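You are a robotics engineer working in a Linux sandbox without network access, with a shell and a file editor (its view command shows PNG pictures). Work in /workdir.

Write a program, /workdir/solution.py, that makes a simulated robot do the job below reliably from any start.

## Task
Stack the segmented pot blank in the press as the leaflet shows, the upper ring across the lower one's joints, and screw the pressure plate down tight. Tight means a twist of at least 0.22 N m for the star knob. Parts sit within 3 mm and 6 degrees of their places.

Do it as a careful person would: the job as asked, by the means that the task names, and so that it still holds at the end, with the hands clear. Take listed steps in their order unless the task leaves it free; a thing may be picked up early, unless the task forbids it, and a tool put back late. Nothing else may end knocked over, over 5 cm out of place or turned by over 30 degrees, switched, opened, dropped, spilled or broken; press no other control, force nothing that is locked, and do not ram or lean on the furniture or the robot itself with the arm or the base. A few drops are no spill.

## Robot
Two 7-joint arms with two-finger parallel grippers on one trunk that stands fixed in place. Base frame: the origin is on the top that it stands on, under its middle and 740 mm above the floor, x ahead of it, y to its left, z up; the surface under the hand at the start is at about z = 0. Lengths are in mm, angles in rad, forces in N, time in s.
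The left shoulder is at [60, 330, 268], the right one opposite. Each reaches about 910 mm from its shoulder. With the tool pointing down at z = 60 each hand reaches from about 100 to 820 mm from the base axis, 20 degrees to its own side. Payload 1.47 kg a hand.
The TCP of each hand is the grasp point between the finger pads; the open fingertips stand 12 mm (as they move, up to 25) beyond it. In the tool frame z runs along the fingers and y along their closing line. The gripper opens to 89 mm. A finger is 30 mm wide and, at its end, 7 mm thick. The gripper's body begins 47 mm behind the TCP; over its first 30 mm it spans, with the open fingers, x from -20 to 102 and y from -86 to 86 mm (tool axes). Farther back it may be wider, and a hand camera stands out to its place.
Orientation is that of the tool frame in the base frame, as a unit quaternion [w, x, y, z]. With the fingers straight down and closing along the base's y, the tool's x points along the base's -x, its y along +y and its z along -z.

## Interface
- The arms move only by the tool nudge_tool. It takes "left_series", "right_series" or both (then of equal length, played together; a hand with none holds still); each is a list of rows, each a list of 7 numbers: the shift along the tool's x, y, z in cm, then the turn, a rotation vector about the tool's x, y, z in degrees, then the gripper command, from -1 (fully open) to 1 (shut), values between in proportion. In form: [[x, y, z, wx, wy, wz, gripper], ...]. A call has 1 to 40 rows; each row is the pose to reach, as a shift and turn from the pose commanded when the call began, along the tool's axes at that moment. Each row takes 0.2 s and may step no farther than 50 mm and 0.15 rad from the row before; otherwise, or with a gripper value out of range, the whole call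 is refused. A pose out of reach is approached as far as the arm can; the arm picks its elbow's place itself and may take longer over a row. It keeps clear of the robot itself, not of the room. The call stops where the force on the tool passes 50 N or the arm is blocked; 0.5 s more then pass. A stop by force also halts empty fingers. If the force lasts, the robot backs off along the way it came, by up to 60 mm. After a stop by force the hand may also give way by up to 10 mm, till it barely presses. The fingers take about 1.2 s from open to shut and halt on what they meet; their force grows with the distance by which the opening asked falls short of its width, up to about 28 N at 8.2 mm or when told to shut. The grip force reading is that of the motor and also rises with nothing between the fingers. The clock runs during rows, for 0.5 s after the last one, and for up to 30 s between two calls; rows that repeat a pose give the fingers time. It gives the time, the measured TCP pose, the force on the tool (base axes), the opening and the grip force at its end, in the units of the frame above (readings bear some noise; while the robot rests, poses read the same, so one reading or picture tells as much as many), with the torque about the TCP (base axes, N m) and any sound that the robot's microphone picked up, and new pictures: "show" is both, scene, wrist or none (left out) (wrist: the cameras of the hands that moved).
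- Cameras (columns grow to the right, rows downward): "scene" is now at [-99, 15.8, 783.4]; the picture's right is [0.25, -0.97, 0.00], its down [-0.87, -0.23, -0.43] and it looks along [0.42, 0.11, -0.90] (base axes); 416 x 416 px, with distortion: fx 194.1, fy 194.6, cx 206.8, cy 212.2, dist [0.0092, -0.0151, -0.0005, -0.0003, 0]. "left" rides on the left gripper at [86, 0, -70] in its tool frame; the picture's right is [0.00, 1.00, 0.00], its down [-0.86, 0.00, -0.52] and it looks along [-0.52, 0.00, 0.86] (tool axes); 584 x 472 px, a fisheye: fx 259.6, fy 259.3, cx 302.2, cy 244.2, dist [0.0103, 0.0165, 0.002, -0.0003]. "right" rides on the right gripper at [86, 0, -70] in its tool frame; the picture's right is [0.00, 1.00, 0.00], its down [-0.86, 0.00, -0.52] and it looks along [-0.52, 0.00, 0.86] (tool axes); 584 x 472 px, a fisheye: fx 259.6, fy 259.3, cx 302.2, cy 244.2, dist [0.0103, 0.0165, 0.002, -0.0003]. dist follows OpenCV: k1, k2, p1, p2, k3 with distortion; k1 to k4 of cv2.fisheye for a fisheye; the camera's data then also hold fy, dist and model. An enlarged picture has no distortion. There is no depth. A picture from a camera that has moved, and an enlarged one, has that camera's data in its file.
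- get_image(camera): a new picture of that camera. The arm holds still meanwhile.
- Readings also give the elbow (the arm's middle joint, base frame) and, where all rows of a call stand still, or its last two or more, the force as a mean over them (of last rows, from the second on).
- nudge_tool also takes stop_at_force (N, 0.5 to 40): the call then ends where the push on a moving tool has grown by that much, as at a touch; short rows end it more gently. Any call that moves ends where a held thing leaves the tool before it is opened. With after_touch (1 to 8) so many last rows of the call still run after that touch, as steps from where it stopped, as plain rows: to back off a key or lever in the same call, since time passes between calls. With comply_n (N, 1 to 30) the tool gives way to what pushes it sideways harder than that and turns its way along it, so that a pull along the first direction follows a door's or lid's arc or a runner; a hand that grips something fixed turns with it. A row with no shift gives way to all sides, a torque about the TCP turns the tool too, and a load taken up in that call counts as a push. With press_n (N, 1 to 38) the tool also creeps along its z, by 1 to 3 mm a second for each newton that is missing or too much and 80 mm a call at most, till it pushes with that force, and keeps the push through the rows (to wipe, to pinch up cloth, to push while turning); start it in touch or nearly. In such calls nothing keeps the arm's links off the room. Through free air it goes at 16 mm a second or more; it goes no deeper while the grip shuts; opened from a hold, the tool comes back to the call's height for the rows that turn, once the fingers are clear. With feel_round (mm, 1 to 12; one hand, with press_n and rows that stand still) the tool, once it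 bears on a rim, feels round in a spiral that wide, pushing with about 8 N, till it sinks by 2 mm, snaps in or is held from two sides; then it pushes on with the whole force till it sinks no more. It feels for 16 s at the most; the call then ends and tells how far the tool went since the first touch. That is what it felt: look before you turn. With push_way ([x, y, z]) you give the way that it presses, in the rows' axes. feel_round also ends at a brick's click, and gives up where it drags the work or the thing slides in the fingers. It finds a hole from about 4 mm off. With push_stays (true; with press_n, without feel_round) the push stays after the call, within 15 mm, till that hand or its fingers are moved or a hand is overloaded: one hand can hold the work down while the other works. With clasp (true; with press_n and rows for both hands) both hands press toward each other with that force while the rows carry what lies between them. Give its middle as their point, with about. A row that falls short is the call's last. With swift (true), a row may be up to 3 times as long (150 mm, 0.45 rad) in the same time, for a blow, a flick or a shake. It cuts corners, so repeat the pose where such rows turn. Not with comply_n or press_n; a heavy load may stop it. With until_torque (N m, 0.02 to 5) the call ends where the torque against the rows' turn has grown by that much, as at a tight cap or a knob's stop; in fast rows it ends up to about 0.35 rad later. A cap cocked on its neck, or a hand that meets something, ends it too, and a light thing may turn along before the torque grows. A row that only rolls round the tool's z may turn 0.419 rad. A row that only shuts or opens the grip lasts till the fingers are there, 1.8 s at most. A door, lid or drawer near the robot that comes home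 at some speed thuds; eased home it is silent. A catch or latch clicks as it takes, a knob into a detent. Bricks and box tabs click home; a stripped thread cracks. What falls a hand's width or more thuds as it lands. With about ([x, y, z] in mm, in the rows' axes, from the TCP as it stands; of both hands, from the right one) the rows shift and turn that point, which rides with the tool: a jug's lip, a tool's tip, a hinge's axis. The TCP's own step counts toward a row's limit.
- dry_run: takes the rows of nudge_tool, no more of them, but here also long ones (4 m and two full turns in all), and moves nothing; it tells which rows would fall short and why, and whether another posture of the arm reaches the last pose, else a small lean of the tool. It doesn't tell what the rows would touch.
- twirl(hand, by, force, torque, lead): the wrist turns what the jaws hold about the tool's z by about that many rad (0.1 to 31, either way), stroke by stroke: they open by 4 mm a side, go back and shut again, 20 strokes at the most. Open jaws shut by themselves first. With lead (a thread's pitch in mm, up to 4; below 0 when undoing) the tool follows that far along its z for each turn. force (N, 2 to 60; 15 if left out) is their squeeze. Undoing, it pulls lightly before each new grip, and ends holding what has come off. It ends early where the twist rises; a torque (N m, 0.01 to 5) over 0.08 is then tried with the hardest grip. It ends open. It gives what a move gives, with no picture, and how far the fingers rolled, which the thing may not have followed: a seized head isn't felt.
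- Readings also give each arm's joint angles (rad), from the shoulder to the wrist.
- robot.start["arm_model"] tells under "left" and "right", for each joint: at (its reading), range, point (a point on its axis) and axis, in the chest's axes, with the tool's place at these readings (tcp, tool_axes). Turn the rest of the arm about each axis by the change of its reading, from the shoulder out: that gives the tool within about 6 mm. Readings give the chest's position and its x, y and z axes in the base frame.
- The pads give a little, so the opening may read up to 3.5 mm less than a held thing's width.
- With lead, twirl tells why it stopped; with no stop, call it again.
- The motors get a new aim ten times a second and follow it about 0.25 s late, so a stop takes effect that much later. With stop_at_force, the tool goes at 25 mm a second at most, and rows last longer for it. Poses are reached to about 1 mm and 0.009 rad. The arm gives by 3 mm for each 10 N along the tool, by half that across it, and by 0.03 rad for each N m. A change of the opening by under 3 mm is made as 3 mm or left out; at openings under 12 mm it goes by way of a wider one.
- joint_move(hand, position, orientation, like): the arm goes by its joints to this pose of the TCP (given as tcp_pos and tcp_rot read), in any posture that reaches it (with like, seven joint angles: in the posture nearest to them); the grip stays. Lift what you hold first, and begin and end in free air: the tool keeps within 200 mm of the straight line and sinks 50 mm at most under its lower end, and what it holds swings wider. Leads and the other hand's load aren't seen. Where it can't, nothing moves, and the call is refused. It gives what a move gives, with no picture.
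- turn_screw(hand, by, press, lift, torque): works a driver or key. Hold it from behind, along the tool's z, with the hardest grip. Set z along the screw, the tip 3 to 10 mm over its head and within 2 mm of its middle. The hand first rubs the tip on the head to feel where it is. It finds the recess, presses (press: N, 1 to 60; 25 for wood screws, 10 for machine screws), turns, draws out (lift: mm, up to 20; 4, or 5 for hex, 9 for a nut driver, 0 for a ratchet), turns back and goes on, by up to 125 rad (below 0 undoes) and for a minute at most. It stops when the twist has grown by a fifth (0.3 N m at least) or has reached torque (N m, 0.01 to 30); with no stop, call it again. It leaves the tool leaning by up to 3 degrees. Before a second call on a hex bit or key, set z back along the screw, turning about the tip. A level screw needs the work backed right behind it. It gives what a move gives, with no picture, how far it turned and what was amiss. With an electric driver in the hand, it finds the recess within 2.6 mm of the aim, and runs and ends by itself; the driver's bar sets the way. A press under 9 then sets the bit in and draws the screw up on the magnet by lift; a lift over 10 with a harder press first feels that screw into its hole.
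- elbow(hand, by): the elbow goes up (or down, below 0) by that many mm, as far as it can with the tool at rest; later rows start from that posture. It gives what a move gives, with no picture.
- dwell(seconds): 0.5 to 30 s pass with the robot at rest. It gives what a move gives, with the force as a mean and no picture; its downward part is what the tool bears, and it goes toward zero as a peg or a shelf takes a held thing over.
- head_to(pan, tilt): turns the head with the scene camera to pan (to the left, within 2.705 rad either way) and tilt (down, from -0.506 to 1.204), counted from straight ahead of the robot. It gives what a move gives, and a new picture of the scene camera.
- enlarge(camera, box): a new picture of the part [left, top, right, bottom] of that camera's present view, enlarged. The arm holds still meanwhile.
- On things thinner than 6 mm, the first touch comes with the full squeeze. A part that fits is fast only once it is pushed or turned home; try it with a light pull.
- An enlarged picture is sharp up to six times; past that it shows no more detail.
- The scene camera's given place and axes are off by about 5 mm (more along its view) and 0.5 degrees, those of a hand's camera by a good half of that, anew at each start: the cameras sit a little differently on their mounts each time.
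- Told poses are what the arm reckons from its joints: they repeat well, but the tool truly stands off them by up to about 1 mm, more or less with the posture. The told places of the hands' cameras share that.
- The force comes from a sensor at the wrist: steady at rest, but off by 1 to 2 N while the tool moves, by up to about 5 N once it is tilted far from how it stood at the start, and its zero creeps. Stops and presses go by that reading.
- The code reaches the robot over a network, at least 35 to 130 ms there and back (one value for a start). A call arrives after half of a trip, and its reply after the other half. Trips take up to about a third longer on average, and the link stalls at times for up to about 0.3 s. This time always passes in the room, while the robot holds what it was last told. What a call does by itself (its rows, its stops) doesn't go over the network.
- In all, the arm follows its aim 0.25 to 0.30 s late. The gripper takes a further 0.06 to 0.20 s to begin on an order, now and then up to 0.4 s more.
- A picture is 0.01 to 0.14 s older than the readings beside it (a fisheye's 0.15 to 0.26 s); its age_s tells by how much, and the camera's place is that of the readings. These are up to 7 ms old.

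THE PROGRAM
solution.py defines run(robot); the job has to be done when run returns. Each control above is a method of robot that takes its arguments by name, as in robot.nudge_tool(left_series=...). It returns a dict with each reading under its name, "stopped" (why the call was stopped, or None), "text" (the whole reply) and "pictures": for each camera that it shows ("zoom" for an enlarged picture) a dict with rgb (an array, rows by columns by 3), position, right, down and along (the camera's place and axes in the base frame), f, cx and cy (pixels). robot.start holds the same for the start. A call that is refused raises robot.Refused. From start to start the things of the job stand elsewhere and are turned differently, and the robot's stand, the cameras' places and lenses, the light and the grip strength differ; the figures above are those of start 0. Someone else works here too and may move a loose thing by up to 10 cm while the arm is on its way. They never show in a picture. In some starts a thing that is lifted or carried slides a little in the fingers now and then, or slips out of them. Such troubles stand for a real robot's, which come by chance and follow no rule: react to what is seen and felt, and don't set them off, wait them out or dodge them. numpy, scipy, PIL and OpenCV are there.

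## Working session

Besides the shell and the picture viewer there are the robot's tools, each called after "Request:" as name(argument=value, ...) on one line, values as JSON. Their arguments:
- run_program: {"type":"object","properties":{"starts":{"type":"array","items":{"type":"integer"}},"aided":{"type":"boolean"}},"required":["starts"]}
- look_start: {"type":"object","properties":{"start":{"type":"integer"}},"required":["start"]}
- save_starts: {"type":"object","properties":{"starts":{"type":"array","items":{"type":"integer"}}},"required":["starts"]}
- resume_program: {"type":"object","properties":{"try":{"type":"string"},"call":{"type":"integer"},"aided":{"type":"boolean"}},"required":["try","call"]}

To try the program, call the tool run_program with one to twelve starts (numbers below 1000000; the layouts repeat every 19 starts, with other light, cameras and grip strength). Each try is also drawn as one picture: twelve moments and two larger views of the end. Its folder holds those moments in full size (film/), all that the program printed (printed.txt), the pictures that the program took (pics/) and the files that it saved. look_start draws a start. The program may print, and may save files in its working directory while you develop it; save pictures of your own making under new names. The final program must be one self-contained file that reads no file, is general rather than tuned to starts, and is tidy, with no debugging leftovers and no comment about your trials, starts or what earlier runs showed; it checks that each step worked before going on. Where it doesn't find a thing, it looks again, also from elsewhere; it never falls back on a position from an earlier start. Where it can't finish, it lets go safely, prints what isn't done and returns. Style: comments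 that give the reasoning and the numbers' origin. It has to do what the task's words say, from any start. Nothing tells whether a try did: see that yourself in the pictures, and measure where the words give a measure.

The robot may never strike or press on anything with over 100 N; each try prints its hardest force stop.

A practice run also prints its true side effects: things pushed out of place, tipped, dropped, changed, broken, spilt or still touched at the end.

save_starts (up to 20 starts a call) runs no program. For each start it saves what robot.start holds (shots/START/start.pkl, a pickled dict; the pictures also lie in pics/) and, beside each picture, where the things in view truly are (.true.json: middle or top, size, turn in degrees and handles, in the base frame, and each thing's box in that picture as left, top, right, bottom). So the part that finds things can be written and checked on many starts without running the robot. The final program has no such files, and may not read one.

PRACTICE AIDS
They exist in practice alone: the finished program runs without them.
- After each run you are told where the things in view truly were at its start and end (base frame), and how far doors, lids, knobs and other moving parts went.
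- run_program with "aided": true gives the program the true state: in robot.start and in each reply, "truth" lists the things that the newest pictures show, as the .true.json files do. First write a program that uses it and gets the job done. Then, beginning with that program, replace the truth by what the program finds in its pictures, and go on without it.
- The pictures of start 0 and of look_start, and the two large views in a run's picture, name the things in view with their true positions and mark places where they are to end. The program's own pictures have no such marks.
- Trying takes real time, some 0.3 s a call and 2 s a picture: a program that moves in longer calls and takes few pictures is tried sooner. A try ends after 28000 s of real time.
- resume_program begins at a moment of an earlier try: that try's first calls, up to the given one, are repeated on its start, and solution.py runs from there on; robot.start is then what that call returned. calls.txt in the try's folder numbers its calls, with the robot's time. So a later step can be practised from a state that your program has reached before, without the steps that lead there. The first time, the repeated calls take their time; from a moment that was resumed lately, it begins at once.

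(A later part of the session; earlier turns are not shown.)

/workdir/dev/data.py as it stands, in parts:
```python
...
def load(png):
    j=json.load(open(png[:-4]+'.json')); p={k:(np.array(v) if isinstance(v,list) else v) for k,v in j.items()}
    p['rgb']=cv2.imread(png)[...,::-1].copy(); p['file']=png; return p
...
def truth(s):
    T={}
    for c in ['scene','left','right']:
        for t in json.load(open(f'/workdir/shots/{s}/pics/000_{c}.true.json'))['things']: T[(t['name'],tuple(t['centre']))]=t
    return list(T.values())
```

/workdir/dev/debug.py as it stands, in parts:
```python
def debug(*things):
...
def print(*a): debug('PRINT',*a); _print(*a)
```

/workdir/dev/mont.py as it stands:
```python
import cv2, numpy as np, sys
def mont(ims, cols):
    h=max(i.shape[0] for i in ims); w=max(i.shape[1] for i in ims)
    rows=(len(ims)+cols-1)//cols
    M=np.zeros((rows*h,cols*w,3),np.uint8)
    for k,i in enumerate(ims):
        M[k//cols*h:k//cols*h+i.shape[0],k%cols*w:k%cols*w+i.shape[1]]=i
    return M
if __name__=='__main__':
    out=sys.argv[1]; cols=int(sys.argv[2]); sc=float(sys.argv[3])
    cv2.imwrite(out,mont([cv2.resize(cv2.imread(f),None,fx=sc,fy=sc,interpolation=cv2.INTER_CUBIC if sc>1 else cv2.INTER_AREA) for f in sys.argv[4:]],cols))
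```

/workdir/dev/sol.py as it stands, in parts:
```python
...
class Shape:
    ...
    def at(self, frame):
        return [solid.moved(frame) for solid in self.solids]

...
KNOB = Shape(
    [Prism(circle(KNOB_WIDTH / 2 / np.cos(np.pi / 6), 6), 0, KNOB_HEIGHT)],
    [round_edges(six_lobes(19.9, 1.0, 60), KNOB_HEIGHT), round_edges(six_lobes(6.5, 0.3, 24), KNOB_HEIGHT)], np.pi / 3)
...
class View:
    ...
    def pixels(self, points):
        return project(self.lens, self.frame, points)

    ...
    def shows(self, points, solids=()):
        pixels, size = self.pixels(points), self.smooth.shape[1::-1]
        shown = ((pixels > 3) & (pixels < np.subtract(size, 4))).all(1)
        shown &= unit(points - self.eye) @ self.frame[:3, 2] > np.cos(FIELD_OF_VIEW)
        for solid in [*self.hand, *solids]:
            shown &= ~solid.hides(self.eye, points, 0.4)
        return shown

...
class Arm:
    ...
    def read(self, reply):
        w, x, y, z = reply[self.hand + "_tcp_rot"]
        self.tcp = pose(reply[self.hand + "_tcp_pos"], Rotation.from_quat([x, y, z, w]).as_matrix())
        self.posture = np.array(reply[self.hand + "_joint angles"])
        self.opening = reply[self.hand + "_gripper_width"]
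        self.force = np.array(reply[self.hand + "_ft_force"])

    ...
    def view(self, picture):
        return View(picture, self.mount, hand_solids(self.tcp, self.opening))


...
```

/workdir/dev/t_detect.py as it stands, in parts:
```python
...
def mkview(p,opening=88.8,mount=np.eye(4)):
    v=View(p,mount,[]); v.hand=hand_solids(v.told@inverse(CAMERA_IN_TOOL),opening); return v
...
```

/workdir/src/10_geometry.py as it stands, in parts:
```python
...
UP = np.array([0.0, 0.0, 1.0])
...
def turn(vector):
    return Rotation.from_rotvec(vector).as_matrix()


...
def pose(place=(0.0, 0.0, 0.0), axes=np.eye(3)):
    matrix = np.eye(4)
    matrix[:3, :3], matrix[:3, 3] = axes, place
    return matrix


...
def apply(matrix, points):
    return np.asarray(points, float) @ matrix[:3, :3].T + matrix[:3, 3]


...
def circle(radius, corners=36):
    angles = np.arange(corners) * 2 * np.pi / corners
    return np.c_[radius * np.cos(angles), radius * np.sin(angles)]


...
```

```bash
cd /workdir; grep -v '^[0-9]*     ' runs/013_start6/debug.txt | cut -c1-220 | sed -n '60,170p'
```

```text
290 down [0.5 -0.4 0.5] [-0.6 0.3 1.2]
292 open 28.00 [-0.3 0.3 0.4]
306 pick walnut left <1.57 0.00 -6.00 None> 88.00 0.85 (466.1 -77.1 -0.0 | -0.0 0.0 82.2) 0.70
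315 gripped 71.30 [0.3 -0.3 -0.2] [-0.4 -0.2 0.5]
322 STOP nudge_tool stopped in row 8 (left hand): F 9 <[455.9 -196.0 31.1] [-0.1 0.1 0.7]>
324 STOP nudge_tool stopped in row 3 (left hand): F 3 <[455.8 -195.7 31.1] [-0.6 0.3 1.1]>
324 put aside (450.0 -194.5 -0.0 | 0.0 0.0 82.2) [-0.1 -0.3 -0.4]
338 pick walnut left <0.00 0.00 0.00 None> 41.00 0.00 (449.6 -193.7 -0.0 | 0.0 -0.0 82.2) 0.65
343 gripped 23.90 [0.2 -0.3 -0.1] [-0.5 -0.2 0.7]
351 line up second walnut segment of the upper ring slid (-0.5 -0.3 0.4 | 0.1 -0.8 -0.2) 0.87 press (0.2 -0.9 -0.0 | 0.0 0.0 -0.0) 0.79
354 out [0.1 -0.3 0.1] [-0.4 0.4 0.4]
358 in [-0.2 -0.7 1.6] [-0.5 0.1 0.4]
360 STOP nudge_tool stopped in row 4 (left hand): F 4 <[307.7 -36.4 79.0] [-0.2 -0.1 1.1]>
360 down [0.6 -0.9 -0.2] [-0.2 -0.1 1.1]
361 open 28.00 [-0.1 -0.1 0.7]
370 pick maple left <3.14 0.00 0.00 None> 41.00 0.00 (290.4 -212.3 0.0 | 0.0 -0.0 -119.5) 0.82
376 gripped 23.90 [-0.2 0.0 0.1] [-0.5 0.1 0.4]
384 line up first maple segment of the upper ring slid (2.8 -0.0 0.9 | -0.2 18.1 0.1) 0.52 press (-0.2 -0.3 0.0 | 0.0 -0.0 -0.0) 1.00
387 STOP nudge_tool stopped in row 7 (left hand): F 7 <[348.5 44.1 86.0] [-0.4 -0.1 1.9]>
388 STOP nudge_tool stopped in row 1 (left hand): F 1 <[348.8 44.1 85.9] [-0.6 0.2 1.7]>
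388 PRINT first maple segment of the upper ring: the first maple segment of the upper ring met something above its place
396 STOP nudge_tool stopped in row 5 (left hand): F 9 <[418.2 195.6 46.5] [-0.5 0.2 1.0]>
398 STOP nudge_tool stopped in row 3 (left hand): F 6 <[418.1 195.6 46.5] [-0.9 -0.1 1.4]>
398 put aside (420.0 195.5 -0.0 | 0.0 0.0 179.4) [0.5 0.2 6.0]
407 pick maple left <3.14 0.00 0.00 None> 41.00 0.00 (410.8 197.8 0.0 | 0.0 0.0 175.5) 0.82
413 gripped 23.90 [0.1 -0.2 0.1] [-0.2 0.0 0.2]
419 line up first maple segment of the upper ring slid (3.4 0.0 -0.3 | -0.2 16.8 0.2) 0.45 press (-0.1 -0.3 0.0 | 0.0 -0.0 0.0) 1.00
423 STOP nudge_tool stopped in row 7 (left hand): F 7 <[348.1 44.0 86.0] [-0.6 0.1 1.5]>
424 STOP nudge_tool stopped in row 2 (left hand): F 2 <[348.5 44.2 85.9] [-0.5 0.2 1.9]>
424 PRINT first maple segment of the upper ring: the first maple segment of the upper ring met something above its place
432 STOP nudge_tool stopped in row 5 (left hand): F 9 <[417.0 194.9 46.8] [-0.3 -0.3 1.3]>
433 STOP nudge_tool stopped in row 3 (left hand): F 7 <[416.9 195.0 46.8] [-0.7 0.2 1.6]>
433 put aside (420.0 195.5 -0.0 | 0.0 0.0 179.9) [0.3 -0.5 7.3]
442 pick maple left <3.14 0.00 0.00 None> 41.00 0.00 (410.0 195.5 0.0 | -0.0 -0.0 -179.5) 0.81
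448 gripped 23.90 [-0.2 0.0 0.1] [-0.4 0.0 0.6]
455 line up first maple segment of the upper ring slid (3.4 0.1 1.1 | -0.1 16.3 0.2) 0.48 press (-0.0 -0.1 0.0 | 0.0 -0.0 0.0) 1.00
458 STOP nudge_tool stopped in row 7 (left hand): F 7 <[349.1 45.7 85.8] [-0.7 -0.1 1.6]>
459 STOP nudge_tool stopped in row 1 (left hand): F 1 <[349.0 45.4 85.8] [-0.3 -0.1 0.8]>
459 PRINT first maple segment of the upper ring: the first maple segment of the upper ring met something above its place
468 STOP nudge_tool stopped in row 6 (left hand): F 9 <[417.9 195.2 46.8] [-0.7 -0.3 1.6]>
469 STOP nudge_tool stopped in row 2 (left hand): F 6 <[417.8 195.1 46.8] [-0.6 -0.4 1.5]>
469 put aside (420.0 195.5 -0.0 | 0.0 0.0 179.7) [0.8 -0.4 6.0]
478 pick maple left <3.14 0.00 0.00 None> 41.00 0.00 (409.1 197.3 0.0 | -0.0 0.0 178.8) 0.78
483 gripped 23.90 [0.3 -0.2 0.4] [-0.4 0.2 0.6]
489 line up first maple segment of the upper ring slid (3.6 0.0 -0.6 | -0.2 16.6 0.2) 0.52 press (0.0 -0.1 0.0 | 0.0 0.0 -0.0) 1.00
493 STOP nudge_tool stopped in row 7 (left hand): F 7 <[347.8 45.2 85.9] [-0.3 0.5 1.4]>
494 STOP nudge_tool stopped in row 2 (left hand): F 2 <[348.5 44.4 85.6] [-0.5 0.0 1.7]>
494 PRINT first maple segment of the upper ring: the first maple segment of the upper ring met something above its place
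500 STOP nudge_tool stopped in row 5 (left hand): F 9 <[416.7 194.9 46.5] [0.1 -0.2 1.2]>
501 STOP nudge_tool stopped in row 3 (left hand): F 7 <[416.9 195.3 46.5] [-0.4 -0.1 1.2]>
501 put aside (420.0 195.5 -0.0 | 0.0 0.0 179.5) [0.5 -0.2 7.3]
510 pick maple left <3.14 0.00 0.00 None> 41.00 0.00 (407.5 197.2 0.0 | -0.0 0.0 178.2) 0.88
518 gripped 23.90 [0.9 -0.4 0.2] [0.0 0.3 0.4]
524 line up first maple segment of the upper ring slid (3.2 0.1 0.5 | -0.2 17.6 0.2) 0.52 press (-0.3 -0.4 0.0 | 0.0 -0.0 0.0) 1.00
527 STOP nudge_tool stopped in row 7 (left hand): F 7 <[348.8 43.8 86.0] [0.1 0.0 1.3]>
528 STOP nudge_tool stopped in row 1 (left hand): F 1 <[348.6 44.7 85.8] [-0.3 0.2 1.7]>
528 PRINT first maple segment of the upper ring: the first maple segment of the upper ring met something above its place
536 STOP nudge_tool stopped in row 5 (left hand): F 9 <[417.6 195.4 46.7] [-0.2 -0.1 1.1]>
538 STOP nudge_tool stopped in row 3 (left hand): F 6 <[417.5 195.3 46.7] [-0.3 0.0 1.4]>
538 put aside (420.0 195.5 -0.0 | 0.0 0.0 179.6) [0.4 -0.3 6.5]
547 pick maple left <3.14 0.00 0.00 None> 41.00 0.00 (407.2 197.0 0.0 | 0.0 0.0 179.1) 0.80
555 gripped 23.90 [0.0 0.1 0.0] [-0.4 0.3 0.6]
561 line up first maple segment of the upper ring slid (3.0 0.0 0.3 | -0.2 17.8 0.2) 0.60 press (-0.2 -0.2 0.0 | 0.0 -0.0 -0.0) 1.00
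564 STOP nudge_tool stopped in row 7 (left hand): F 7 <[349.0 44.2 86.0] [-0.1 0.0 1.5]>
566 STOP nudge_tool stopped in row 2 (left hand): F 2 <[348.9 44.4 86.0] [0.0 0.1 1.5]>
566 PRINT first maple segment of the upper ring: the first maple segment of the upper ring met something above its place
574 STOP nudge_tool stopped in row 5 (left hand): F 9 <[417.7 195.4 46.8] [-0.1 0.0 1.4]>
575 STOP nudge_tool stopped in row 3 (left hand): F 6 <[417.8 195.4 46.8] [-0.3 -0.1 1.5]>
575 put aside (420.0 195.5 -0.0 | 0.0 0.0 179.4) [0.6 -0.1 6.8]
584 pick maple left <3.14 0.00 0.00 None> 41.00 0.00 (407.3 197.7 0.0 | 0.0 0.0 178.5) 0.86
591 gripped 23.90 [-0.0 0.3 0.3] [-0.1 0.2 0.4]
597 line up first maple segment of the upper ring slid (3.0 -0.0 0.8 | -0.1 17.3 0.1) 0.40 press (-0.3 -0.2 0.0 | 0.0 -0.0 0.0) 1.00
601 STOP nudge_tool stopped in row 7 (left hand): F 7 <[349.4 44.5 86.2] [-0.1 -0.2 1.6]>
602 STOP nudge_tool stopped in row 1 (left hand): F 1 <[349.4 44.7 86.1] [-0.1 0.5 1.8]>
602 PRINT first maple segment of the upper ring: the first maple segment of the upper ring met something above its place
610 STOP nudge_tool stopped in row 5 (left hand): F 9 <[417.9 195.4 47.1] [-0.4 -0.4 1.1]>
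611 STOP nudge_tool stopped in row 3 (left hand): F 6 <[417.9 195.4 47.0] [-0.4 0.0 1.3]>
611 put aside (420.0 195.5 -0.0 | 0.0 0.0 179.7) [0.5 -0.1 6.5]
620 pick maple left <3.14 0.00 0.00 None> 41.00 0.00 (407.8 195.3 0.0 | 0.0 0.0 179.2) 0.90
626 gripped 23.90 [0.1 -0.1 0.2] [-0.2 0.1 0.2]
632 line up first maple segment of the upper ring slid (3.0 0.1 1.5 | -0.1 17.6 0.2) 0.38 press (-0.1 -0.3 0.0 | 0.0 -0.0 -0.0) 1.00
632 PRINT first maple segment of the upper ring: the maple has shifted too far in the fingers
```

View /workdir/runs/013_start6/film.png

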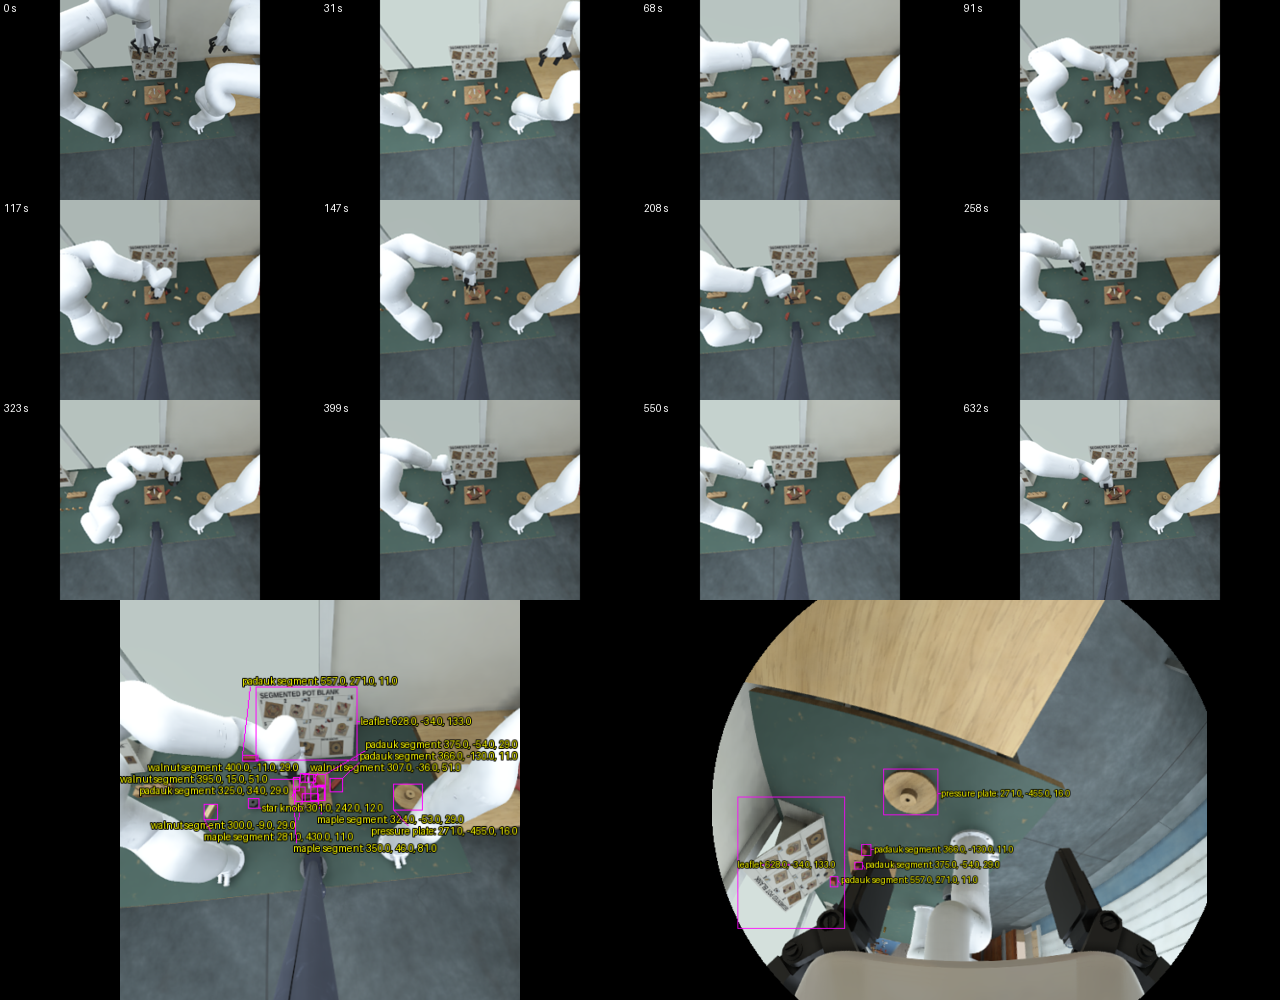

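```bash
cd /workdir; ls runs/013_start6/pics | grep png | sed -n '35,60p' | tr '\n' ' '; grep -n -E '^ *(3[0-9][0-9])' runs/013_start6/calls.txt | head -5; awk '{print}' runs/013_start6/calls.txt | sed -n '1,5p'; grep -E 't=? ?3(7[0-9]|8[0-9])' runs/013_start6/calls.txt | cut -c1-200 | head -40
```

```text
249_left.png 254_left.png 273_left.png 277_left.png 287_left.png 300_left.png 304_left.png 315_left.png 329_left.png 333_left.png 343_left.png 357_left.png 361_left.png 372_left.png 386_left.png 390_left.png 399_left.png 413_left.png 417_left.png 430_left.png 443_left.png 447_left.png 460_left.png 474_left.png 478_left.png 490_left.png 300:300 416.4 s joint_move
301:301 418.9 s nudge_tool
302:302 419.9 s dwell
303:303 420.0 s get_image
304:304 421.2 s nudge_tool
1 3.7 s joint_move
2 5.0 s joint_move
3 6.1 s dwell
4 6.1 s get_image
5 12.9 s joint_move
```

```bash
cd /workdir; grep -E 'line up|pick ' runs/013_start{1,4}/debug.txt | cut -d: -f2- | cut -c1-200
```

```text
74 pick walnut left <3.14 0.28 0.00 None> 41.00 0.16 (364.0 -112.7 -0.0 | -0.0 -0.0 69.0) 0.76
88 line up first walnut segment of the lower ring slid (0.3 -0.1 0.5 | 0.0 -1.0 -0.1) 0.84 press (0.8 -0.3 -0.0 | 0.0 -0.0 0.0) 0.79
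104 pick walnut left <0.00 0.28 0.00 None> 41.00 0.13 (290.9 -137.6 -0.0 | -0.0 0.0 -106.3) 0.65
121 line up second walnut segment of the lower ring slid (0.2 -0.1 0.0 | 0.0 -0.6 -0.1) 0.78 press (0.3 -0.4 -0.0 | 0.0 -0.0 -0.0) 0.78
136 pick maple left <3.14 0.28 0.00 None> 41.00 0.05 (103.5 -137.4 0.0 | 0.0 -0.0 111.8) 0.86
153 line up first maple segment of the lower ring slid (1.8 0.0 2.9 | -0.0 -1.5 -0.0) 0.79 press (0.7 0.1 -0.0 | 0.0 -0.0 -0.0) 0.66
170 pick maple left <0.00 0.28 0.00 None> 41.00 0.19 (283.7 -248.8 0.0 | -0.0 0.0 140.8) 0.89
189 line up second maple segment of the lower ring slid (-0.1 -0.0 -0.0 | 0.1 2.9 -0.1) 0.78 press (0.8 -0.2 -0.0 | 0.0 0.0 -0.0) 0.65
209 pick padauk left <3.14 0.28 0.00 None> 41.00 0.18 (441.4 -203.0 -0.0 | -0.0 -0.0 48.2) 0.74
224 line up first padauk segment of the lower ring slid (-0.1 -0.0 0.5 | 0.0 -1.3 -0.0) 0.81 press (0.4 1.1 -0.0 | 0.0 0.0 0.0) 0.68
239 pick padauk left <0.00 0.28 0.00 None> 41.00 0.15 (348.4 382.7 0.0 | -0.0 0.0 54.8) 0.82
258 pick padauk left <3.14 0.28 0.00 None> 41.00 0.00 (340.5 424.3 0.0 | -0.0 -0.0 -160.1) 0.82
273 line up second padauk segment of the lower ring slid (0.9 -0.2 0.0 | 0.1 -0.3 -0.1) 0.89 press (-0.3 -0.7 -0.0 | 0.0 -0.0 -0.0) 0.74
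290 pick walnut left <3.14 0.00 0.00 None> 41.00 0.00 (466.2 183.6 -0.0 | -0.0 0.0 22.5) 0.58
304 line up first walnut segment of the upper ring slid (0.1 -0.0 -0.3 | -0.0 -0.4 0.0) 0.83 press (0.4 -0.1 -0.0 | 0.0 0.0 0.0) 0.94
324 pick walnut left <0 0.00 0.00 6.00> 39.00 0.00 (207.3 -89.1 -0.0 | -0.0 -0.0 36.5) 0.72
329 pick walnut left <0.00 0.00 0.00 None> 41.00 0.00 (207.3 -88.7 -0.0 | -0.0 -0.0 36.2) 0.67
347 line up second walnut segment of the upper ring slid (1.6 0.1 -0.2 | -0.0 -0.8 0.0) 0.78 press (0.4 -0.5 0.0 | -0.0 0.0 -0.0) 0.79
368 pick maple left <0.00 0.00 0.00 None> 41.00 0.00 (385.4 495.9 0.0 | -0.0 0.0 79.7) 0.61
383 line up first maple segment of the upper ring slid (0.4 -0.3 1.0 | 0.2 0.2 -0.1) 0.92 press (-0.6 -0.1 -0.0 | 0.0 -0.0 -0.0) 0.75
407 pick maple right <0.00 0.00 0.00 None> 41.00 0.50 (196.1 251.1 0.0 | 0.0 0.0 -15.5) 0.76
421 line up second maple segment of the upper ring slid (-0.0 -0.3 0.3 | 0.1 0.1 -0.2) 0.65 press (0.5 0.2 -0.0 | -0.0 0.0 -0.0) 1.00
439 pick padauk right <3.14 0.00 0.00 None> 41.00 0.00 (348.8 190.3 0.0 | -0.0 -0.0 -85.4) 0.93
456 line up first padauk segment of the upper ring slid (2.9 0.2 -0.8 | -0.3 21.0 0.1) 0.59 press (0.3 1.2 0.0 | -0.0 0.0 0.0) 0.69
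479 pick padauk right <3.14 0.00 0.00 None> 41.00 0.00 (361.8 218.2 0.0 | -0.0 -0.0 -74.0) 0.85
495 pick padauk right <3.14 0.00 0.00 None> 41.00 0.12 (194.9 27.2 -0.0 | -0.0 -0.0 -146.2) 0.79
510 line up first padauk segment of the upper ring slid (-0.1 -0.1 -1.4 | 0.0 3.5 -0.0) 0.89 press (0.3 1.2 0.0 | -0.0 0.0 -0.0) 0.56
529 pick padauk right <3.14 0.00 0.00 6.00> 39.00 0.01 (311.7 207.2 12.0 | -89.8 6.6 -6.6) 0.38
540 pick padauk right <0 0.00 0.00 6.00> 39.00 0.00 (314.3 229.1 12.0 | -9.7 -122.6 122.6) 0.47
570 pick padauk right <0.00 0.00 0.00 None> 41.00 0.00 (355.0 228.8 -0.0 | -0.0 0.0 -52.2) 0.86
584 line up second padauk segment of the upper ring slid (1.0 -0.2 0.8 | 0.1 -0.7 -0.2) 0.77 press (0.1 0.6 -0.0 | -0.0 0.0 -0.0) 1.00
602 pick plate right <1.05 0.00 0.00 None> 57.00 0.00 (409.1 -413.3 -0.0 | 0.0 -0.0 -0.0) 0.63
616 line up pressure plate slid (-0.5 -0.4 0.8 | 0.2 -0.6 0.0) 0.75 press (0.0 -0.0 0.0 | -0.0 -0.0 -0.0) 0.00
666 pick knob right <0.00 0.52 0.00 None> 51.00 2.50 (170.4 346.6 0.0 | -0.0 -0.0 5.2) 0.20
701 pick knob left <0.00 0.00 0.00 None> 57.00 7.74 (182.5 350.8 -0.0 | 0.0 -0.0 53.2) 0.51
721 pick knob left <3.14 0.00 0.00 None> 57.00 11.41 (181.4 349.4 -0.0 | 0.0 -0.0 53.6) 0.39
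75 pick walnut left <0.00 0.28 0.00 None> 41.00 0.14 (277.1 -216.8 -0.0 | -0.0 -0.0 -16.7) 0.66
91 line up first walnut segment of the lower ring slid (0.0 -0.2 1.3 | 0.0 -1.1 -0.1) 0.82 press (-0.1 0.1 -0.0 | 0.0 -0.0 -0.0) 0.81
111 pick walnut left <3.14 0.28 0.00 None> 41.00 0.13 (522.0 453.7 -0.0 | -0.0 0.0 -128.4) 0.66
126 line up second walnut segment of the lower ring slid (-0.2 -0.1 0.2 | 0.0 -0.9 -0.0) 0.81 press (-0.5 0.6 -0.0 | -0.0 -0.0 -0.0) 0.67
142 pick maple left <0.00 0.28 0.00 None> 41.00 0.07 (387.9 -81.1 0.0 | 0.0 0.0 -28.1) 0.82
154 line up first maple segment of the lower ring slid (0.5 -0.0 -0.1 | 0.0 3.7 -0.1) 0.53 press (-0.4 0.0 -0.0 | 0.0 -0.0 -0.1) 0.62
173 pick maple left <3.14 0.28 0.00 None> 41.00 0.10 (173.6 -135.3 0.0 | 0.0 -0.0 75.4) 0.79
193 line up second maple segment of the lower ring slid (0.3 -0.3 -1.1 | 0.1 -1.0 -0.1) 0.78 press (-0.7 -0.1 -0.0 | 0.0 -0.0 -0.1) 0.62
211 pick padauk left <0.00 0.28 0.00 None> 41.00 0.29 (366.8 302.1 0.0 | 0.0 0.0 -99.8) 0.62
228 line up first padauk segment of the lower ring slid (0.3 -0.2 1.0 | 0.1 -0.8 -0.2) 0.68 press (-0.2 -0.1 -0.0 | 0.0 -0.0 -0.1) 0.81
256 pick padauk right <0.00 0.28 0.00 None> 41.00 0.50 (200.3 191.9 0.0 | -0.0 -0.0 74.1) 0.80
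273 line up second padauk segment of the lower ring slid (-0.6 0.0 -0.3 | 0.0 1.7 -0.0) 0.83 press (0.2 0.0 -0.0 | 0.0 0.0 -0.0) 0.91
295 pick walnut right <3.14 0.00 0.00 None> 41.00 0.00 (449.6 -167.4 -0.0 | 0.0 -0.0 -145.7) 0.67
313 pick walnut right <3.14 0.00 0.00 None> 41.00 0.00 (200.1 -12.0 -0.0 | -0.0 0.0 21.6) 0.69
326 line up first walnut segment of the upper ring slid (0.5 0.1 0.7 | -0.1 0.2 -0.0) 0.92 press (0.4 -0.5 -0.0 | 0.0 0.0 0.0) 0.81
349 pick walnut right <3.14 0.00 0.00 None> 41.00 0.00 (462.0 -85.9 -0.0 | 0.0 -0.0 -142.8) 0.62
363 line up second walnut segment of the upper ring slid (0.2 -0.1 -1.1 | 0.0 -0.3 0.0) 0.89 press (-0.2 0.3 -0.0 | -0.0 -0.0 -0.0) 1.00
386 pick maple left <0.00 -0.28 0.00 None> 41.00 0.64 (279.3 408.2 0.0 | -0.0 0.0 153.6) 0.49
400 line up first maple segment of the upper ring slid (8.0 -0.3 0.7 | 0.1 -11.5 -0.2) 0.78 press (-0.3 -0.2 -0.0 | 0.0 -0.0 0.0) 0.94
425 pick maple left <3.14 0.00 0.00 None> 41.00 0.00 (326.2 -110.0 0.0 | 0.0 -0.0 1.0) 0.67
439 line up first maple segment of the upper ring slid (0.2 0.1 0.2 | -0.0 -0.7 -0.0) 0.76 press (0.4 0.2 -0.0 | -0.0 0.0 -0.0) 0.75
491 pick maple left <0 -0.79 -15 None> 35.00 8.93 (119.8 417.0 0.0 | 0.0 0.0 158.2) 0.71
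520 pick maple left <0.00 0.00 0.00 None> 41.00 0.00 (300.0 490.7 0.0 | -0.0 0.0 158.6) 0.78
540 line up second maple segment of the upper ring slid (1.7 0.2 2.6 | -0.1 -6.2 -0.0) 0.46 press (0.4 -0.3 -0.0 | 0.0 0.0 -0.0) 0.69
564 pick padauk right <0.00 0.00 0.00 None> 41.00 0.50 (151.8 87.5 -0.0 | -0.0 0.0 20.5) 0.93
577 line up first padauk segment of the upper ring slid (1.6 0.1 1.5 | -0.0 -0.7 0.1) 0.94 press (-0.3 -0.4 -0.0 | 0.0 -0.0 0.0) 1.00
593 pick padauk right <3.14 0.00 0.00 None> 41.00 1.56 (484.1 201.5 0.0 | -0.0 -0.0 -80.4) 0.64
611 line up second padauk segment of the upper ring slid (1.3 0.2 2.3 | -0.4 15.9 0.3) 0.73 press (-0.2 -0.9 -0.0 | 0.0 -0.0 0.0) 0.65
633 pick padauk right <3.14 0.00 0.00 None> 41.00 0.00 (366.2 273.4 -0.0 | -0.0 0.0 -32.2) 0.77
648 line up second padauk segment of the upper ring slid (0.9 0.0 2.1 | -0.3 16.7 0.1) 0.51 press (-0.2 -0.7 -0.0 | 0.0 -0.0 0.0) 0.56
670 pick padauk right <3.14 0.00 0.00 None> 41.00 0.00 (368.4 274.9 -0.0 | 0.0 0.0 -30.5) 0.87
686 line up second padauk segment of the upper ring slid (1.3 -0.0 1.2 | -0.3 14.8 0.1) 0.40 press (0.1 -0.6 -0.0 | 0.0 0.0 0.0) 0.72
706 pick padauk right <3.14 0.00 0.00 None> 41.00 0.00 (145.3 32.9 0.0 | -0.0 -0.0 -119.6) 0.86
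723 line up second padauk segment of the upper ring slid (1.6 0.2 1.6 | -0.4 17.1 0.2) 0.41 press (-0.1 -0.8 -0.0 | 0.0 -0.0 0.0) 0.70
744 pick padauk right <3.14 0.00 0.00 None> 41.00 0.00 (143.6 33.1 -0.0 | -0.0 0.0 -121.9) 0.77
762 line up second padauk segment of the upper ring slid (0.0 0.2 2.8 | -0.5 17.3 0.2) 0.67 press (-0.1 -0.6 -0.0 | 0.0 -0.0 0.0) 0.71
783 pick padauk right <3.14 0.00 0.00 None> 41.00 0.00 (366.7 274.9 -0.0 | 0.0 0.0 -30.3) 0.76
799 line up second padauk segment of the upper ring slid (-0.8 0.0 0.1 | -0.1 3.3 0.1) 0.92 press (-0.0 -0.8 -0.0 | 0.0 -0.0 -0.0) 0.73
817 pick plate right <2.09 0.00 0.00 None> 57.00 0.00 (339.0 -368.3 -0.0 | 0.0 0.0 0.0) 0.54
832 line up pressure plate slid (-0.6 0.2 1.1 | 0.0 -0.2 -0.0) 0.73 press (0.0 0.0 0.0 | 0.0 0.0 0.0) 0.00
853 pick knob left <2.09 0.00 0.00 None> 57.00 0.50 (398.0 460.0 0.0 | -0.0 -0.0 21.5) 0.50
869 pick knob left <4.19 0.00 0.00 None> 57.00 0.00 (398.5 459.0 0.0 | -0.0 -0.0 21.8) 0.52
887 pick knob left <1.05 0.00 0.00 None> 57.00 0.00 (397.7 460.3 0.0 | -0.0 -0.0 22.4) 0.55
901 pick knob left <5.24 0.00 0.00 None> 57.00 0.00 (397.4 460.6 0.0 | 0.0 0.0 22.6) 0.49
913 pick knob left <0.00 0.00 0.00 None> 57.00 0.00 (397.8 460.9 -0.0 | -0.0 -0.0 22.1) 0.48
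930 pick knob left <3.14 0.00 0.00 None> 57.00 1.82 (396.7 461.2 0.0 | 0.0 -0.0 22.0) 0.38
978 pick knob left <4.19 0.00 0.00 None> 57.00 0.00 (397.2 460.8 0.0 | -0.0 -0.0 22.5) 0.54
994 pick knob left <2.09 0.00 0.00 None> 57.00 0.00 (395.6 460.8 0.0 | -0.0 -0.0 24.7) 0.46
```

```bash
cd /workdir; cat dev/t_detect.py | head -40; cat dev/data.py; cat runs/013_start6/pics/277_left.json; awk '$2>376 && $2<390' runs/013_start6/calls.txt; python dev/mont.py /tmp/m.png 2 1 runs/013_start6/pics/{254,277,304,333}_left.png
```

```text
import sys,time; sys.path.insert(0,'/workdir/dev')
from data import *
from sol import *
np.set_printoptions(precision=2,suppress=True,linewidth=170)
def mkview(p,opening=88.8,mount=np.eye(4)):
    v=View(p,mount,[]); v.hand=hand_solids(v.told@inverse(CAMERA_IN_TOOL),opening); return v
def short(n): return {'pressure plate':'plate','star knob':'knob'}.get(n,n.split()[0])
if __name__=='__main__':
  PR={}
  for s in range(19):
    T=truth(s); t0=time.time()
    V=[mkview(load(f)) for f in sorted(glob.glob(survey_dir(s)+'/pics/0*_[lr]*.png'))]
    press=find_press(V); t1=time.time()
    if press is None: print(s,'NO PRESS'); continue
    PR[s]=press
    leaf=find_leaflet(V,press); L=[t for t in T if t['name']=='leaflet'][0]; t2=time.time()
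    print(s,'press',press[:2,3],round(np.degrees(azimuth(press[:3,0])),1),'leaf',None if leaf is None else (leaf[:2,3]-np.array(L['centre'][:2])+[96.5,0],round(np.degrees(azimuth(leaf[:3,0]))-L['yaw']-90)),end=' ')
    seen={}; false=[]
    P=level_pose(*(np.round((press[:2,3]-[0,40])/50)*50+[0,40]),0,0); PR[s]=P
    for h in 'lr':
        W=[v for v in V if v.lens['file'].split('_')[-1][0]==h]
        for v in W: v.mount=np.eye(4)
        fit_edges(W,PRESS,P,(1e-3,)*6,(8,5,3),mount_spreads=(3,3,3,.005,.005,.005))
    for k,v in enumerate(V):
        for p in find_parts(v,PRESS.at(press)+[LEAFLET.moved(leaf)]):
            i=int(np.argmin([norm(p.middle[:2]-t['centre'][:2]) for t in T])); t=T[i]
            e=norm(p.middle[:2]-t['centre'][:2]); da=np.degrees(wrap(azimuth(p.frame[:3,0])-np.radians(t['yaw']),p.shape.period))
            if e>15 or short(t['name'])!=p.name: false.append((k,p.name,p.middle[:2].round().tolist(),round(p.doubt,1))); continue
            seen.setdefault(i,[]).append((p.doubt,e,da,p.flat))
    best=[min(v) for v in seen.values()]
    print('miss',[(short(t['name']),t['centre'][:2]) for i,t in enumerate(T) if i not in seen and short(t['name']) in COLOURS],'false',false,'maxerr %.1f %.0f'%(max(b[1] for b in best),max(abs(b[2]) for b in best)),'side',sum(not b[3] for b in best),'t %.1f %.1f %.1f'%(t1-t0,t2-t1,time.time()-t2))
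  pickle.dump(PR,open('dev/presses.pkl','wb'))
import glob,json,cv2,numpy as np,pickle,os,re
def survey_dir(s): return [d for d in glob.glob(f'/workdir/runs/0*_start{s}') if int(os.path.basename(d)[:3]) in (9,10,11)][0]
def load(png):
    j=json.load(open(png[:-4]+'.json')); p={k:(np.array(v) if isinstance(v,list) else v) for k,v in j.items()}
    p['rgb']=cv2.imread(png)[...,::-1].copy(); p['file']=png; return p
def start(s): return pickle.load(open(f'/workdir/shots/{s}/start.pkl','rb'))
def truth(s):
    T={}
    for c in ['scene','left','right']:
        for t in json.load(open(f'/workdir/shots/{s}/pics/000_{c}.true.json'))['things']: T[(t['name'],tuple(t['centre']))]=t
    return list(T.values())
{"position": [459.6, -108.8, 168.1], "right": [0.9941, -0.1087, 0.0012], "down": [-0.0936, -0.8505, 0.5177], "along": [-0.0554, -0.5147, -0.8556], "f": 259.6, "cx": 302.2, "cy": 244.2, "fy": 259.3, "dist": [0.0103, 0.0165, 0.002, -0.0003], "model": "fisheye", "age_s": 0.234}270 376.4 s nudge_tool
271 377.5 s nudge_tool
272 379.2 s joint_move
273 380.9 s joint_move
274 383.4 s nudge_tool
275 384.4 s dwell
276 384.5 s get_image
277 385.7 s nudge_tool
278 387.9 s nudge_tool
279 388.9 s nudge_tool
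280 389.7 s nudge_tool
```

View /tmp/m.png

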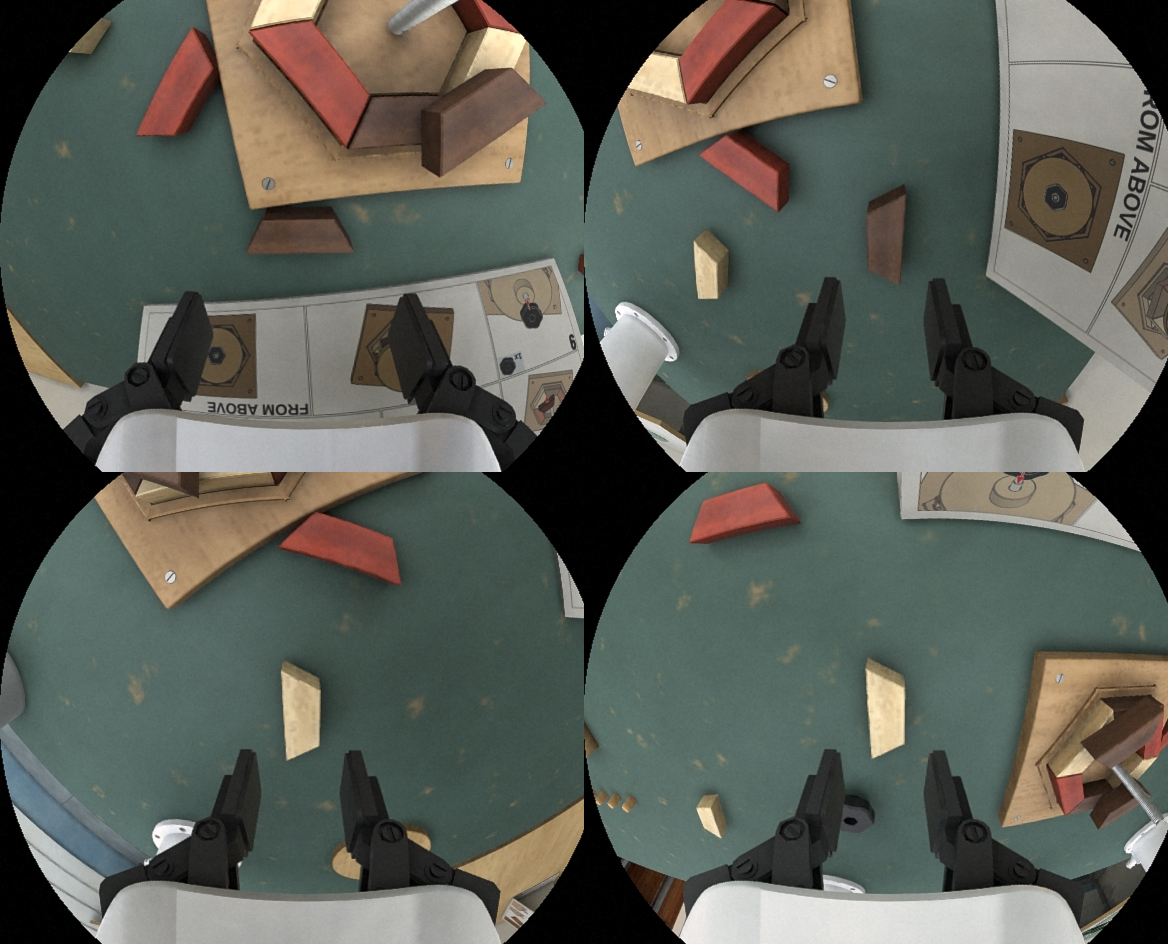

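```bash
cd /workdir; python dev/mont.py /tmp/m.png 2 1 runs/013_start6/pics/{287,315,343,372}_left.png
```

```text
(no output)
```

View /tmp/m.png

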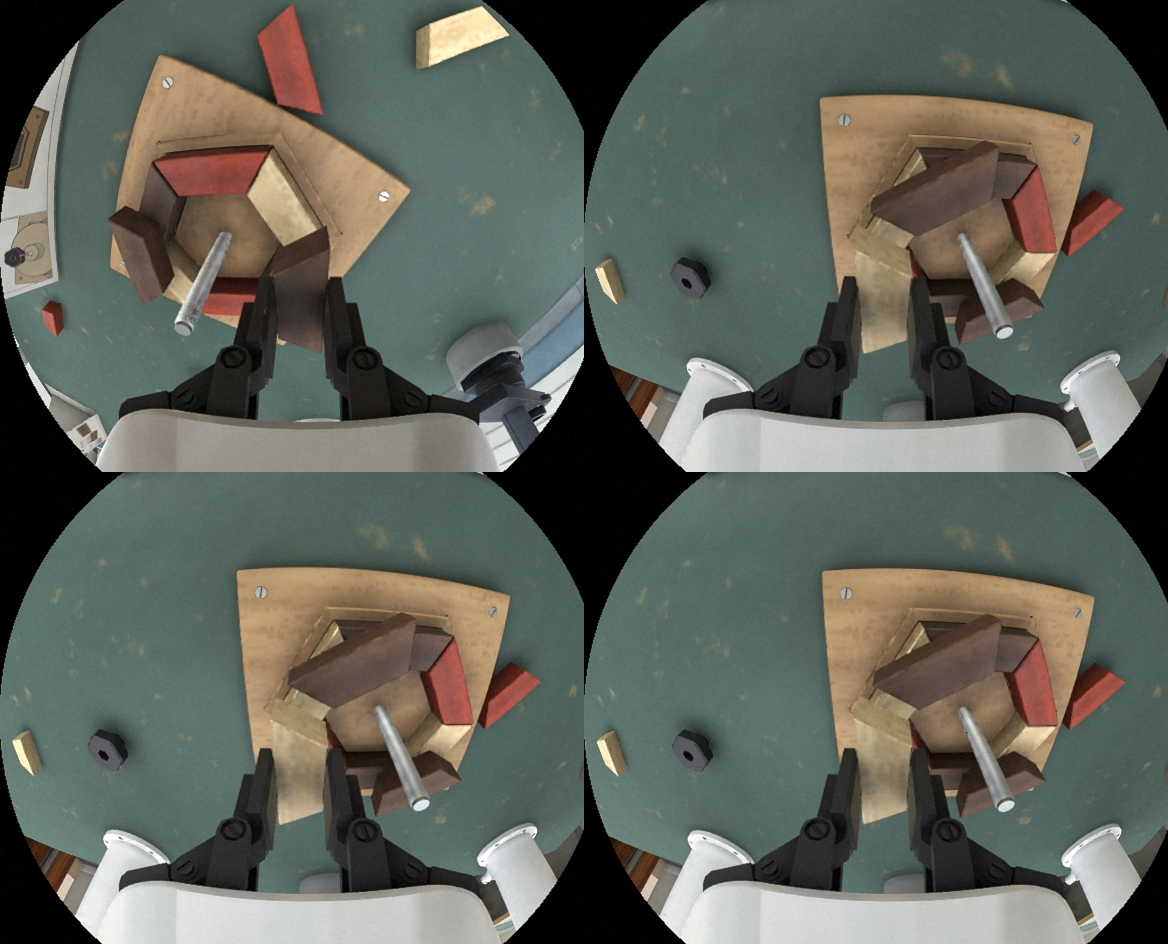

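```bash
cd /workdir; grep -E 'calibrated' runs/013_start*/debug.txt runs/012_start1/debug.txt | cut -c1-200; grep -A3 'pick knob' runs/013_start4/debug.txt | cut -c1-170 | head -20; grep -A8 'line up pressure' runs/013_start{1,4}/debug.txt | cut -d/ -f3- | cut -c1-170; grep -c get_image runs/013_start4/calls.txt; grep -c enlarge runs/013_start4/calls.txt; ls runs/013_start4/pics/*.png | wc -l;  ls runs/013_start4/pics/*.png | head -5
```

```text
runs/013_start1/debug.txt:44 calibrated right 3 (348.8 40.4 0.0 | -0.0 0.0 0.2) 0.89 (-1.2 -1.6 0.1 | -0.0 0.1 0.1)
runs/013_start1/debug.txt:64 calibrated left 3 (349.6 39.9 0.0 | -0.0 0.0 -0.0) 0.84 (0.3 -0.7 0.6 | -0.2 -0.1 -0.1)
runs/013_start4/debug.txt:47 calibrated right 3 (350.1 90.7 0.0 | -0.0 -0.0 -179.9) 0.88 (0.3 1.4 -1.2 | -0.3 0.2 0.1)
runs/013_start4/debug.txt:67 calibrated left 3 (349.8 90.6 0.0 | -0.0 -0.0 -179.7) 0.84 (-0.3 1.1 -3.6 | -0.1 0.1 0.1)
runs/013_start6/debug.txt:44 calibrated right 3 (350.1 -9.7 -0.0 | 0.0 0.0 -0.2) 0.90 (-0.5 -2.2 0.2 | -0.0 -0.1 -0.1)
runs/013_start6/debug.txt:63 calibrated left 3 (351.0 -8.9 -0.0 | 0.0 -0.0 -0.3) 0.90 (1.3 -2.7 -1.7 | -0.0 -0.2 -0.2)
runs/012_start1/debug.txt:43 calibrated right 3 (348.9 40.4 0.0 | -0.0 0.0 0.2) 0.93 (-1.3 -1.7 0.1 | -0.0 0.1 0.1)
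runs/012_start1/debug.txt:64 calibrated left 3 (349.5 40.0 0.0 | 0.0 0.0 -0.0) 0.88 (0.4 -0.8 0.6 | -0.2 -0.1 -0.0)
853 pick knob left <2.09 0.00 0.00 None> 57.00 0.50 (398.0 460.0 0.0 | -0.0 -0.0 21.5) 0.50
860 gripped 43.60 [0.4 0.1 0.8] [-0.1 0.5 0.3]
861 PRINT star knob: the fingers missed the knob
869 pick knob left <4.19 0.00 0.00 None> 57.00 0.00 (398.5 459.0 0.0 | -0.0 -0.0 21.8) 0.52
879 gripped 43.60 [0.1 -0.2 0.7] [0.1 0.6 0.1]
880 PRINT star knob: the fingers missed the knob
887 pick knob left <1.05 0.00 0.00 None> 57.00 0.00 (397.7 460.3 0.0 | -0.0 -0.0 22.4) 0.55
894 gripped 43.60 [-0.2 -0.2 -0.0] [-0.1 0.6 0.1]
895 PRINT star knob: the fingers missed the knob
901 pick knob left <5.24 0.00 0.00 None> 57.00 0.00 (397.4 460.6 0.0 | 0.0 0.0 22.6) 0.49
907 gripped 43.60 [0.1 0.2 0.3] [-0.1 0.8 0.2]
908 PRINT star knob: the fingers missed the knob
913 pick knob left <0.00 0.00 0.00 None> 57.00 0.00 (397.8 460.9 -0.0 | -0.0 -0.0 22.1) 0.48
920 gripped 43.60 [0.1 0.4 0.4] [0.1 0.9 0.2]
921 PRINT star knob: the fingers missed the knob
930 pick knob left <3.14 0.00 0.00 None> 57.00 1.82 (396.7 461.2 0.0 | 0.0 -0.0 22.0) 0.38
930 PRINT star knob: what lies there is no knob
978 pick knob left <4.19 0.00 0.00 None> 57.00 0.00 (397.2 460.8 0.0 | -0.0 -0.0 22.5) 0.54
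985 gripped 43.60 [0.0 -0.2 0.2] [-0.2 1.0 0.3]
986 PRINT star knob: the fingers missed the knob
debug.txt:616 line up pressure plate slid (-0.5 -0.4 0.8 | 0.2 -0.6 0.0) 0.75 press (0.0 -0.0 0.0 | -0.0 -0.0 -0.0) 0.00
debug.txt-619 on rod [0.4 0.7 39.9] [0.4 -0.5 -0.9]
debug.txt-622 on rod [-0.2 -0.3 4.3] [0.5 -0.1 -1.4]
debug.txt-624 down [0.1 -0.0 -1.1] [0.6 -0.2 1.4]
debug.txt-641 PRINT star knob: the left arm may not go there: it found no way there; nothing moved
debug.txt-644 PRINT star knob: the left arm may not go there: it found no way there; nothing moved
debug.txt-661 PRINT star knob: the right arm may not go there: it found no way there; nothing moved
debug.txt-666 pick knob right <0.00 0.52 0.00 None> 51.00 2.50 (170.4 346.6 0.0 | -0.0 -0.0 5.2) 0.20
debug.txt-666 PRINT star knob: what lies there is no knob
--
debug.txt:832 line up pressure plate slid (-0.6 0.2 1.1 | 0.0 -0.2 -0.0) 0.73 press (0.0 0.0 0.0 | 0.0 0.0 0.0) 0.00
debug.txt-835 on rod [0.3 -0.0 38.3] [-0.6 -0.1 -1.0]
debug.txt-838 on rod [0.3 0.1 3.4] [-0.5 0.1 -0.8]
debug.txt-839 down [0.3 0.2 -0.7] [-1.3 -0.8 2.5]
debug.txt-853 pick knob left <2.09 0.00 0.00 None> 57.00 0.50 (398.0 460.0 0.0 | -0.0 -0.0 21.5) 0.50
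debug.txt-860 gripped 43.60 [0.4 0.1 0.8] [-0.1 0.5 0.3]
debug.txt-861 PRINT star knob: the fingers missed the knob
debug.txt-869 pick knob left <4.19 0.00 0.00 None> 57.00 0.00 (398.5 459.0 0.0 | -0.0 -0.0 21.8) 0.52
debug.txt-879 gripped 43.60 [0.1 -0.2 0.7] [0.1 0.6 0.1]
76
6
85
runs/013_start4/pics/000_left.png
runs/013_start4/pics/000_right.png
runs/013_start4/pics/000_scene.png
runs/013_start4/pics/005_left.png
runs/013_start4/pics/009_left.png
```

```bash
cd /workdir; cat > dev/replay.py <<'EOF'
"""Matches debug lines of a run with its pictures."""
import sys,re; sys.path.insert(0,'/workdir/dev')
from t_detect import *
def frame_of(s):
    v=[float(x) for x in s.replace('|',' ').split()]; return pose(v[:3],turn(np.radians(v[3:])))
def pictures(run):
    calls=[l.split() for l in open(run+'/calls.txt')]
    times=[float(c[1]) for c in calls if c[3] in('get_image','enlarge')]
    files=sorted(f for f in glob.glob(run+'/pics/*.png') if not os.path.basename(f).startswith('000_'))
    assert len(times)==len(files),(len(times),len(files))
    return list(zip(times,files))
def mounts(run):
    return {m[1]:(frame_of(m[2]),frame_of(m[3])) for m in re.finditer(r'calibrated (\w+) \d \((.*?)\) [\d.]+ \((.*?)\)',open(run+'/debug.txt').read())}
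def events(run,key):
    P=pictures(run); last=None
    for l in open(run+'/debug.txt'):
        if ' pick ' in l: last=l
        if key in l:
            t=int(l.split()[0]); tt,f=min(P,key=lambda p:abs(p[0]-t-0.5))
            yield l.strip(),f,last
def draw(view,shape,frame,col=(0,255,0),solids=(),scale=3,img=None):
    if img is None: img=cv2.resize(view.lens['rgb'][...,::-1],None,fx=scale,fy=scale,interpolation=cv2.INTER_CUBIC)
    pts=apply(frame,shape.edges[:,:3]); pts=pts[view.shows(pts,[*shape.at(frame),*solids])]
    for p in (view.pixels(pts)+0.5)*scale-0.5: cv2.circle(img,tuple(np.round(p).astype(int).tolist()),1,col,-1)
    return img
def crop(img,view,pt,r,scale=3):
    c=(view.pixels(pt)*scale).astype(int); img=cv2.copyMakeBorder(img,r,r,r,r,cv2.BORDER_CONSTANT); return img[c[1]:c[1]+2*r,c[0]:c[0]+2*r]
EOF
cat > /tmp/k.py <<'EOF'
from replay import *
out=[]
for run in ('runs/013_start4','runs/013_start1'):
    M=mounts(run)
    for l,f,_ in list(events(run,'pick knob'))[:3]:
        hand=l.split()[3]; v=mkview(load(f),57,M[hand][1]); fr=frame_of(re.findall(r'\((.*?)\)',l)[-1])
        img=cv2.resize(v.lens['rgb'][...,::-1],None,fx=4,fy=4,interpolation=cv2.INTER_CUBIC)
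        img=(255*(img/255.)**0.6).astype(np.uint8)
        out.append(crop(draw(v,KNOB,fr,scale=4,img=img),v,fr[:3,3]+12*UP,220,4))
cv2.imwrite('/tmp/m.png',np.vstack([np.hstack(out[:3]),np.hstack(out[3:])]))
print([t for t in truth(4) if 'knob' in t['name']],[t for t in truth(1) if 'knob' in t['name']])
EOF
PYTHONPATH=dev python /tmp/k.py
```

```text
Traceback (most recent call last):
  File "/tmp/k.py", line 1, in <module>
    from replay import *
  File "/workdir/dev/replay.py", line 3, in <module>
    from t_detect import *
  File "/workdir/dev/t_detect.py", line 2, in <module>
    from data import *
  File "/workdir/dev/data.py", line 1, in <module>
    import glob,json,cv2,numpy as np,pickle,os,re
ModuleNotFoundError: No module named 'cv2'
```

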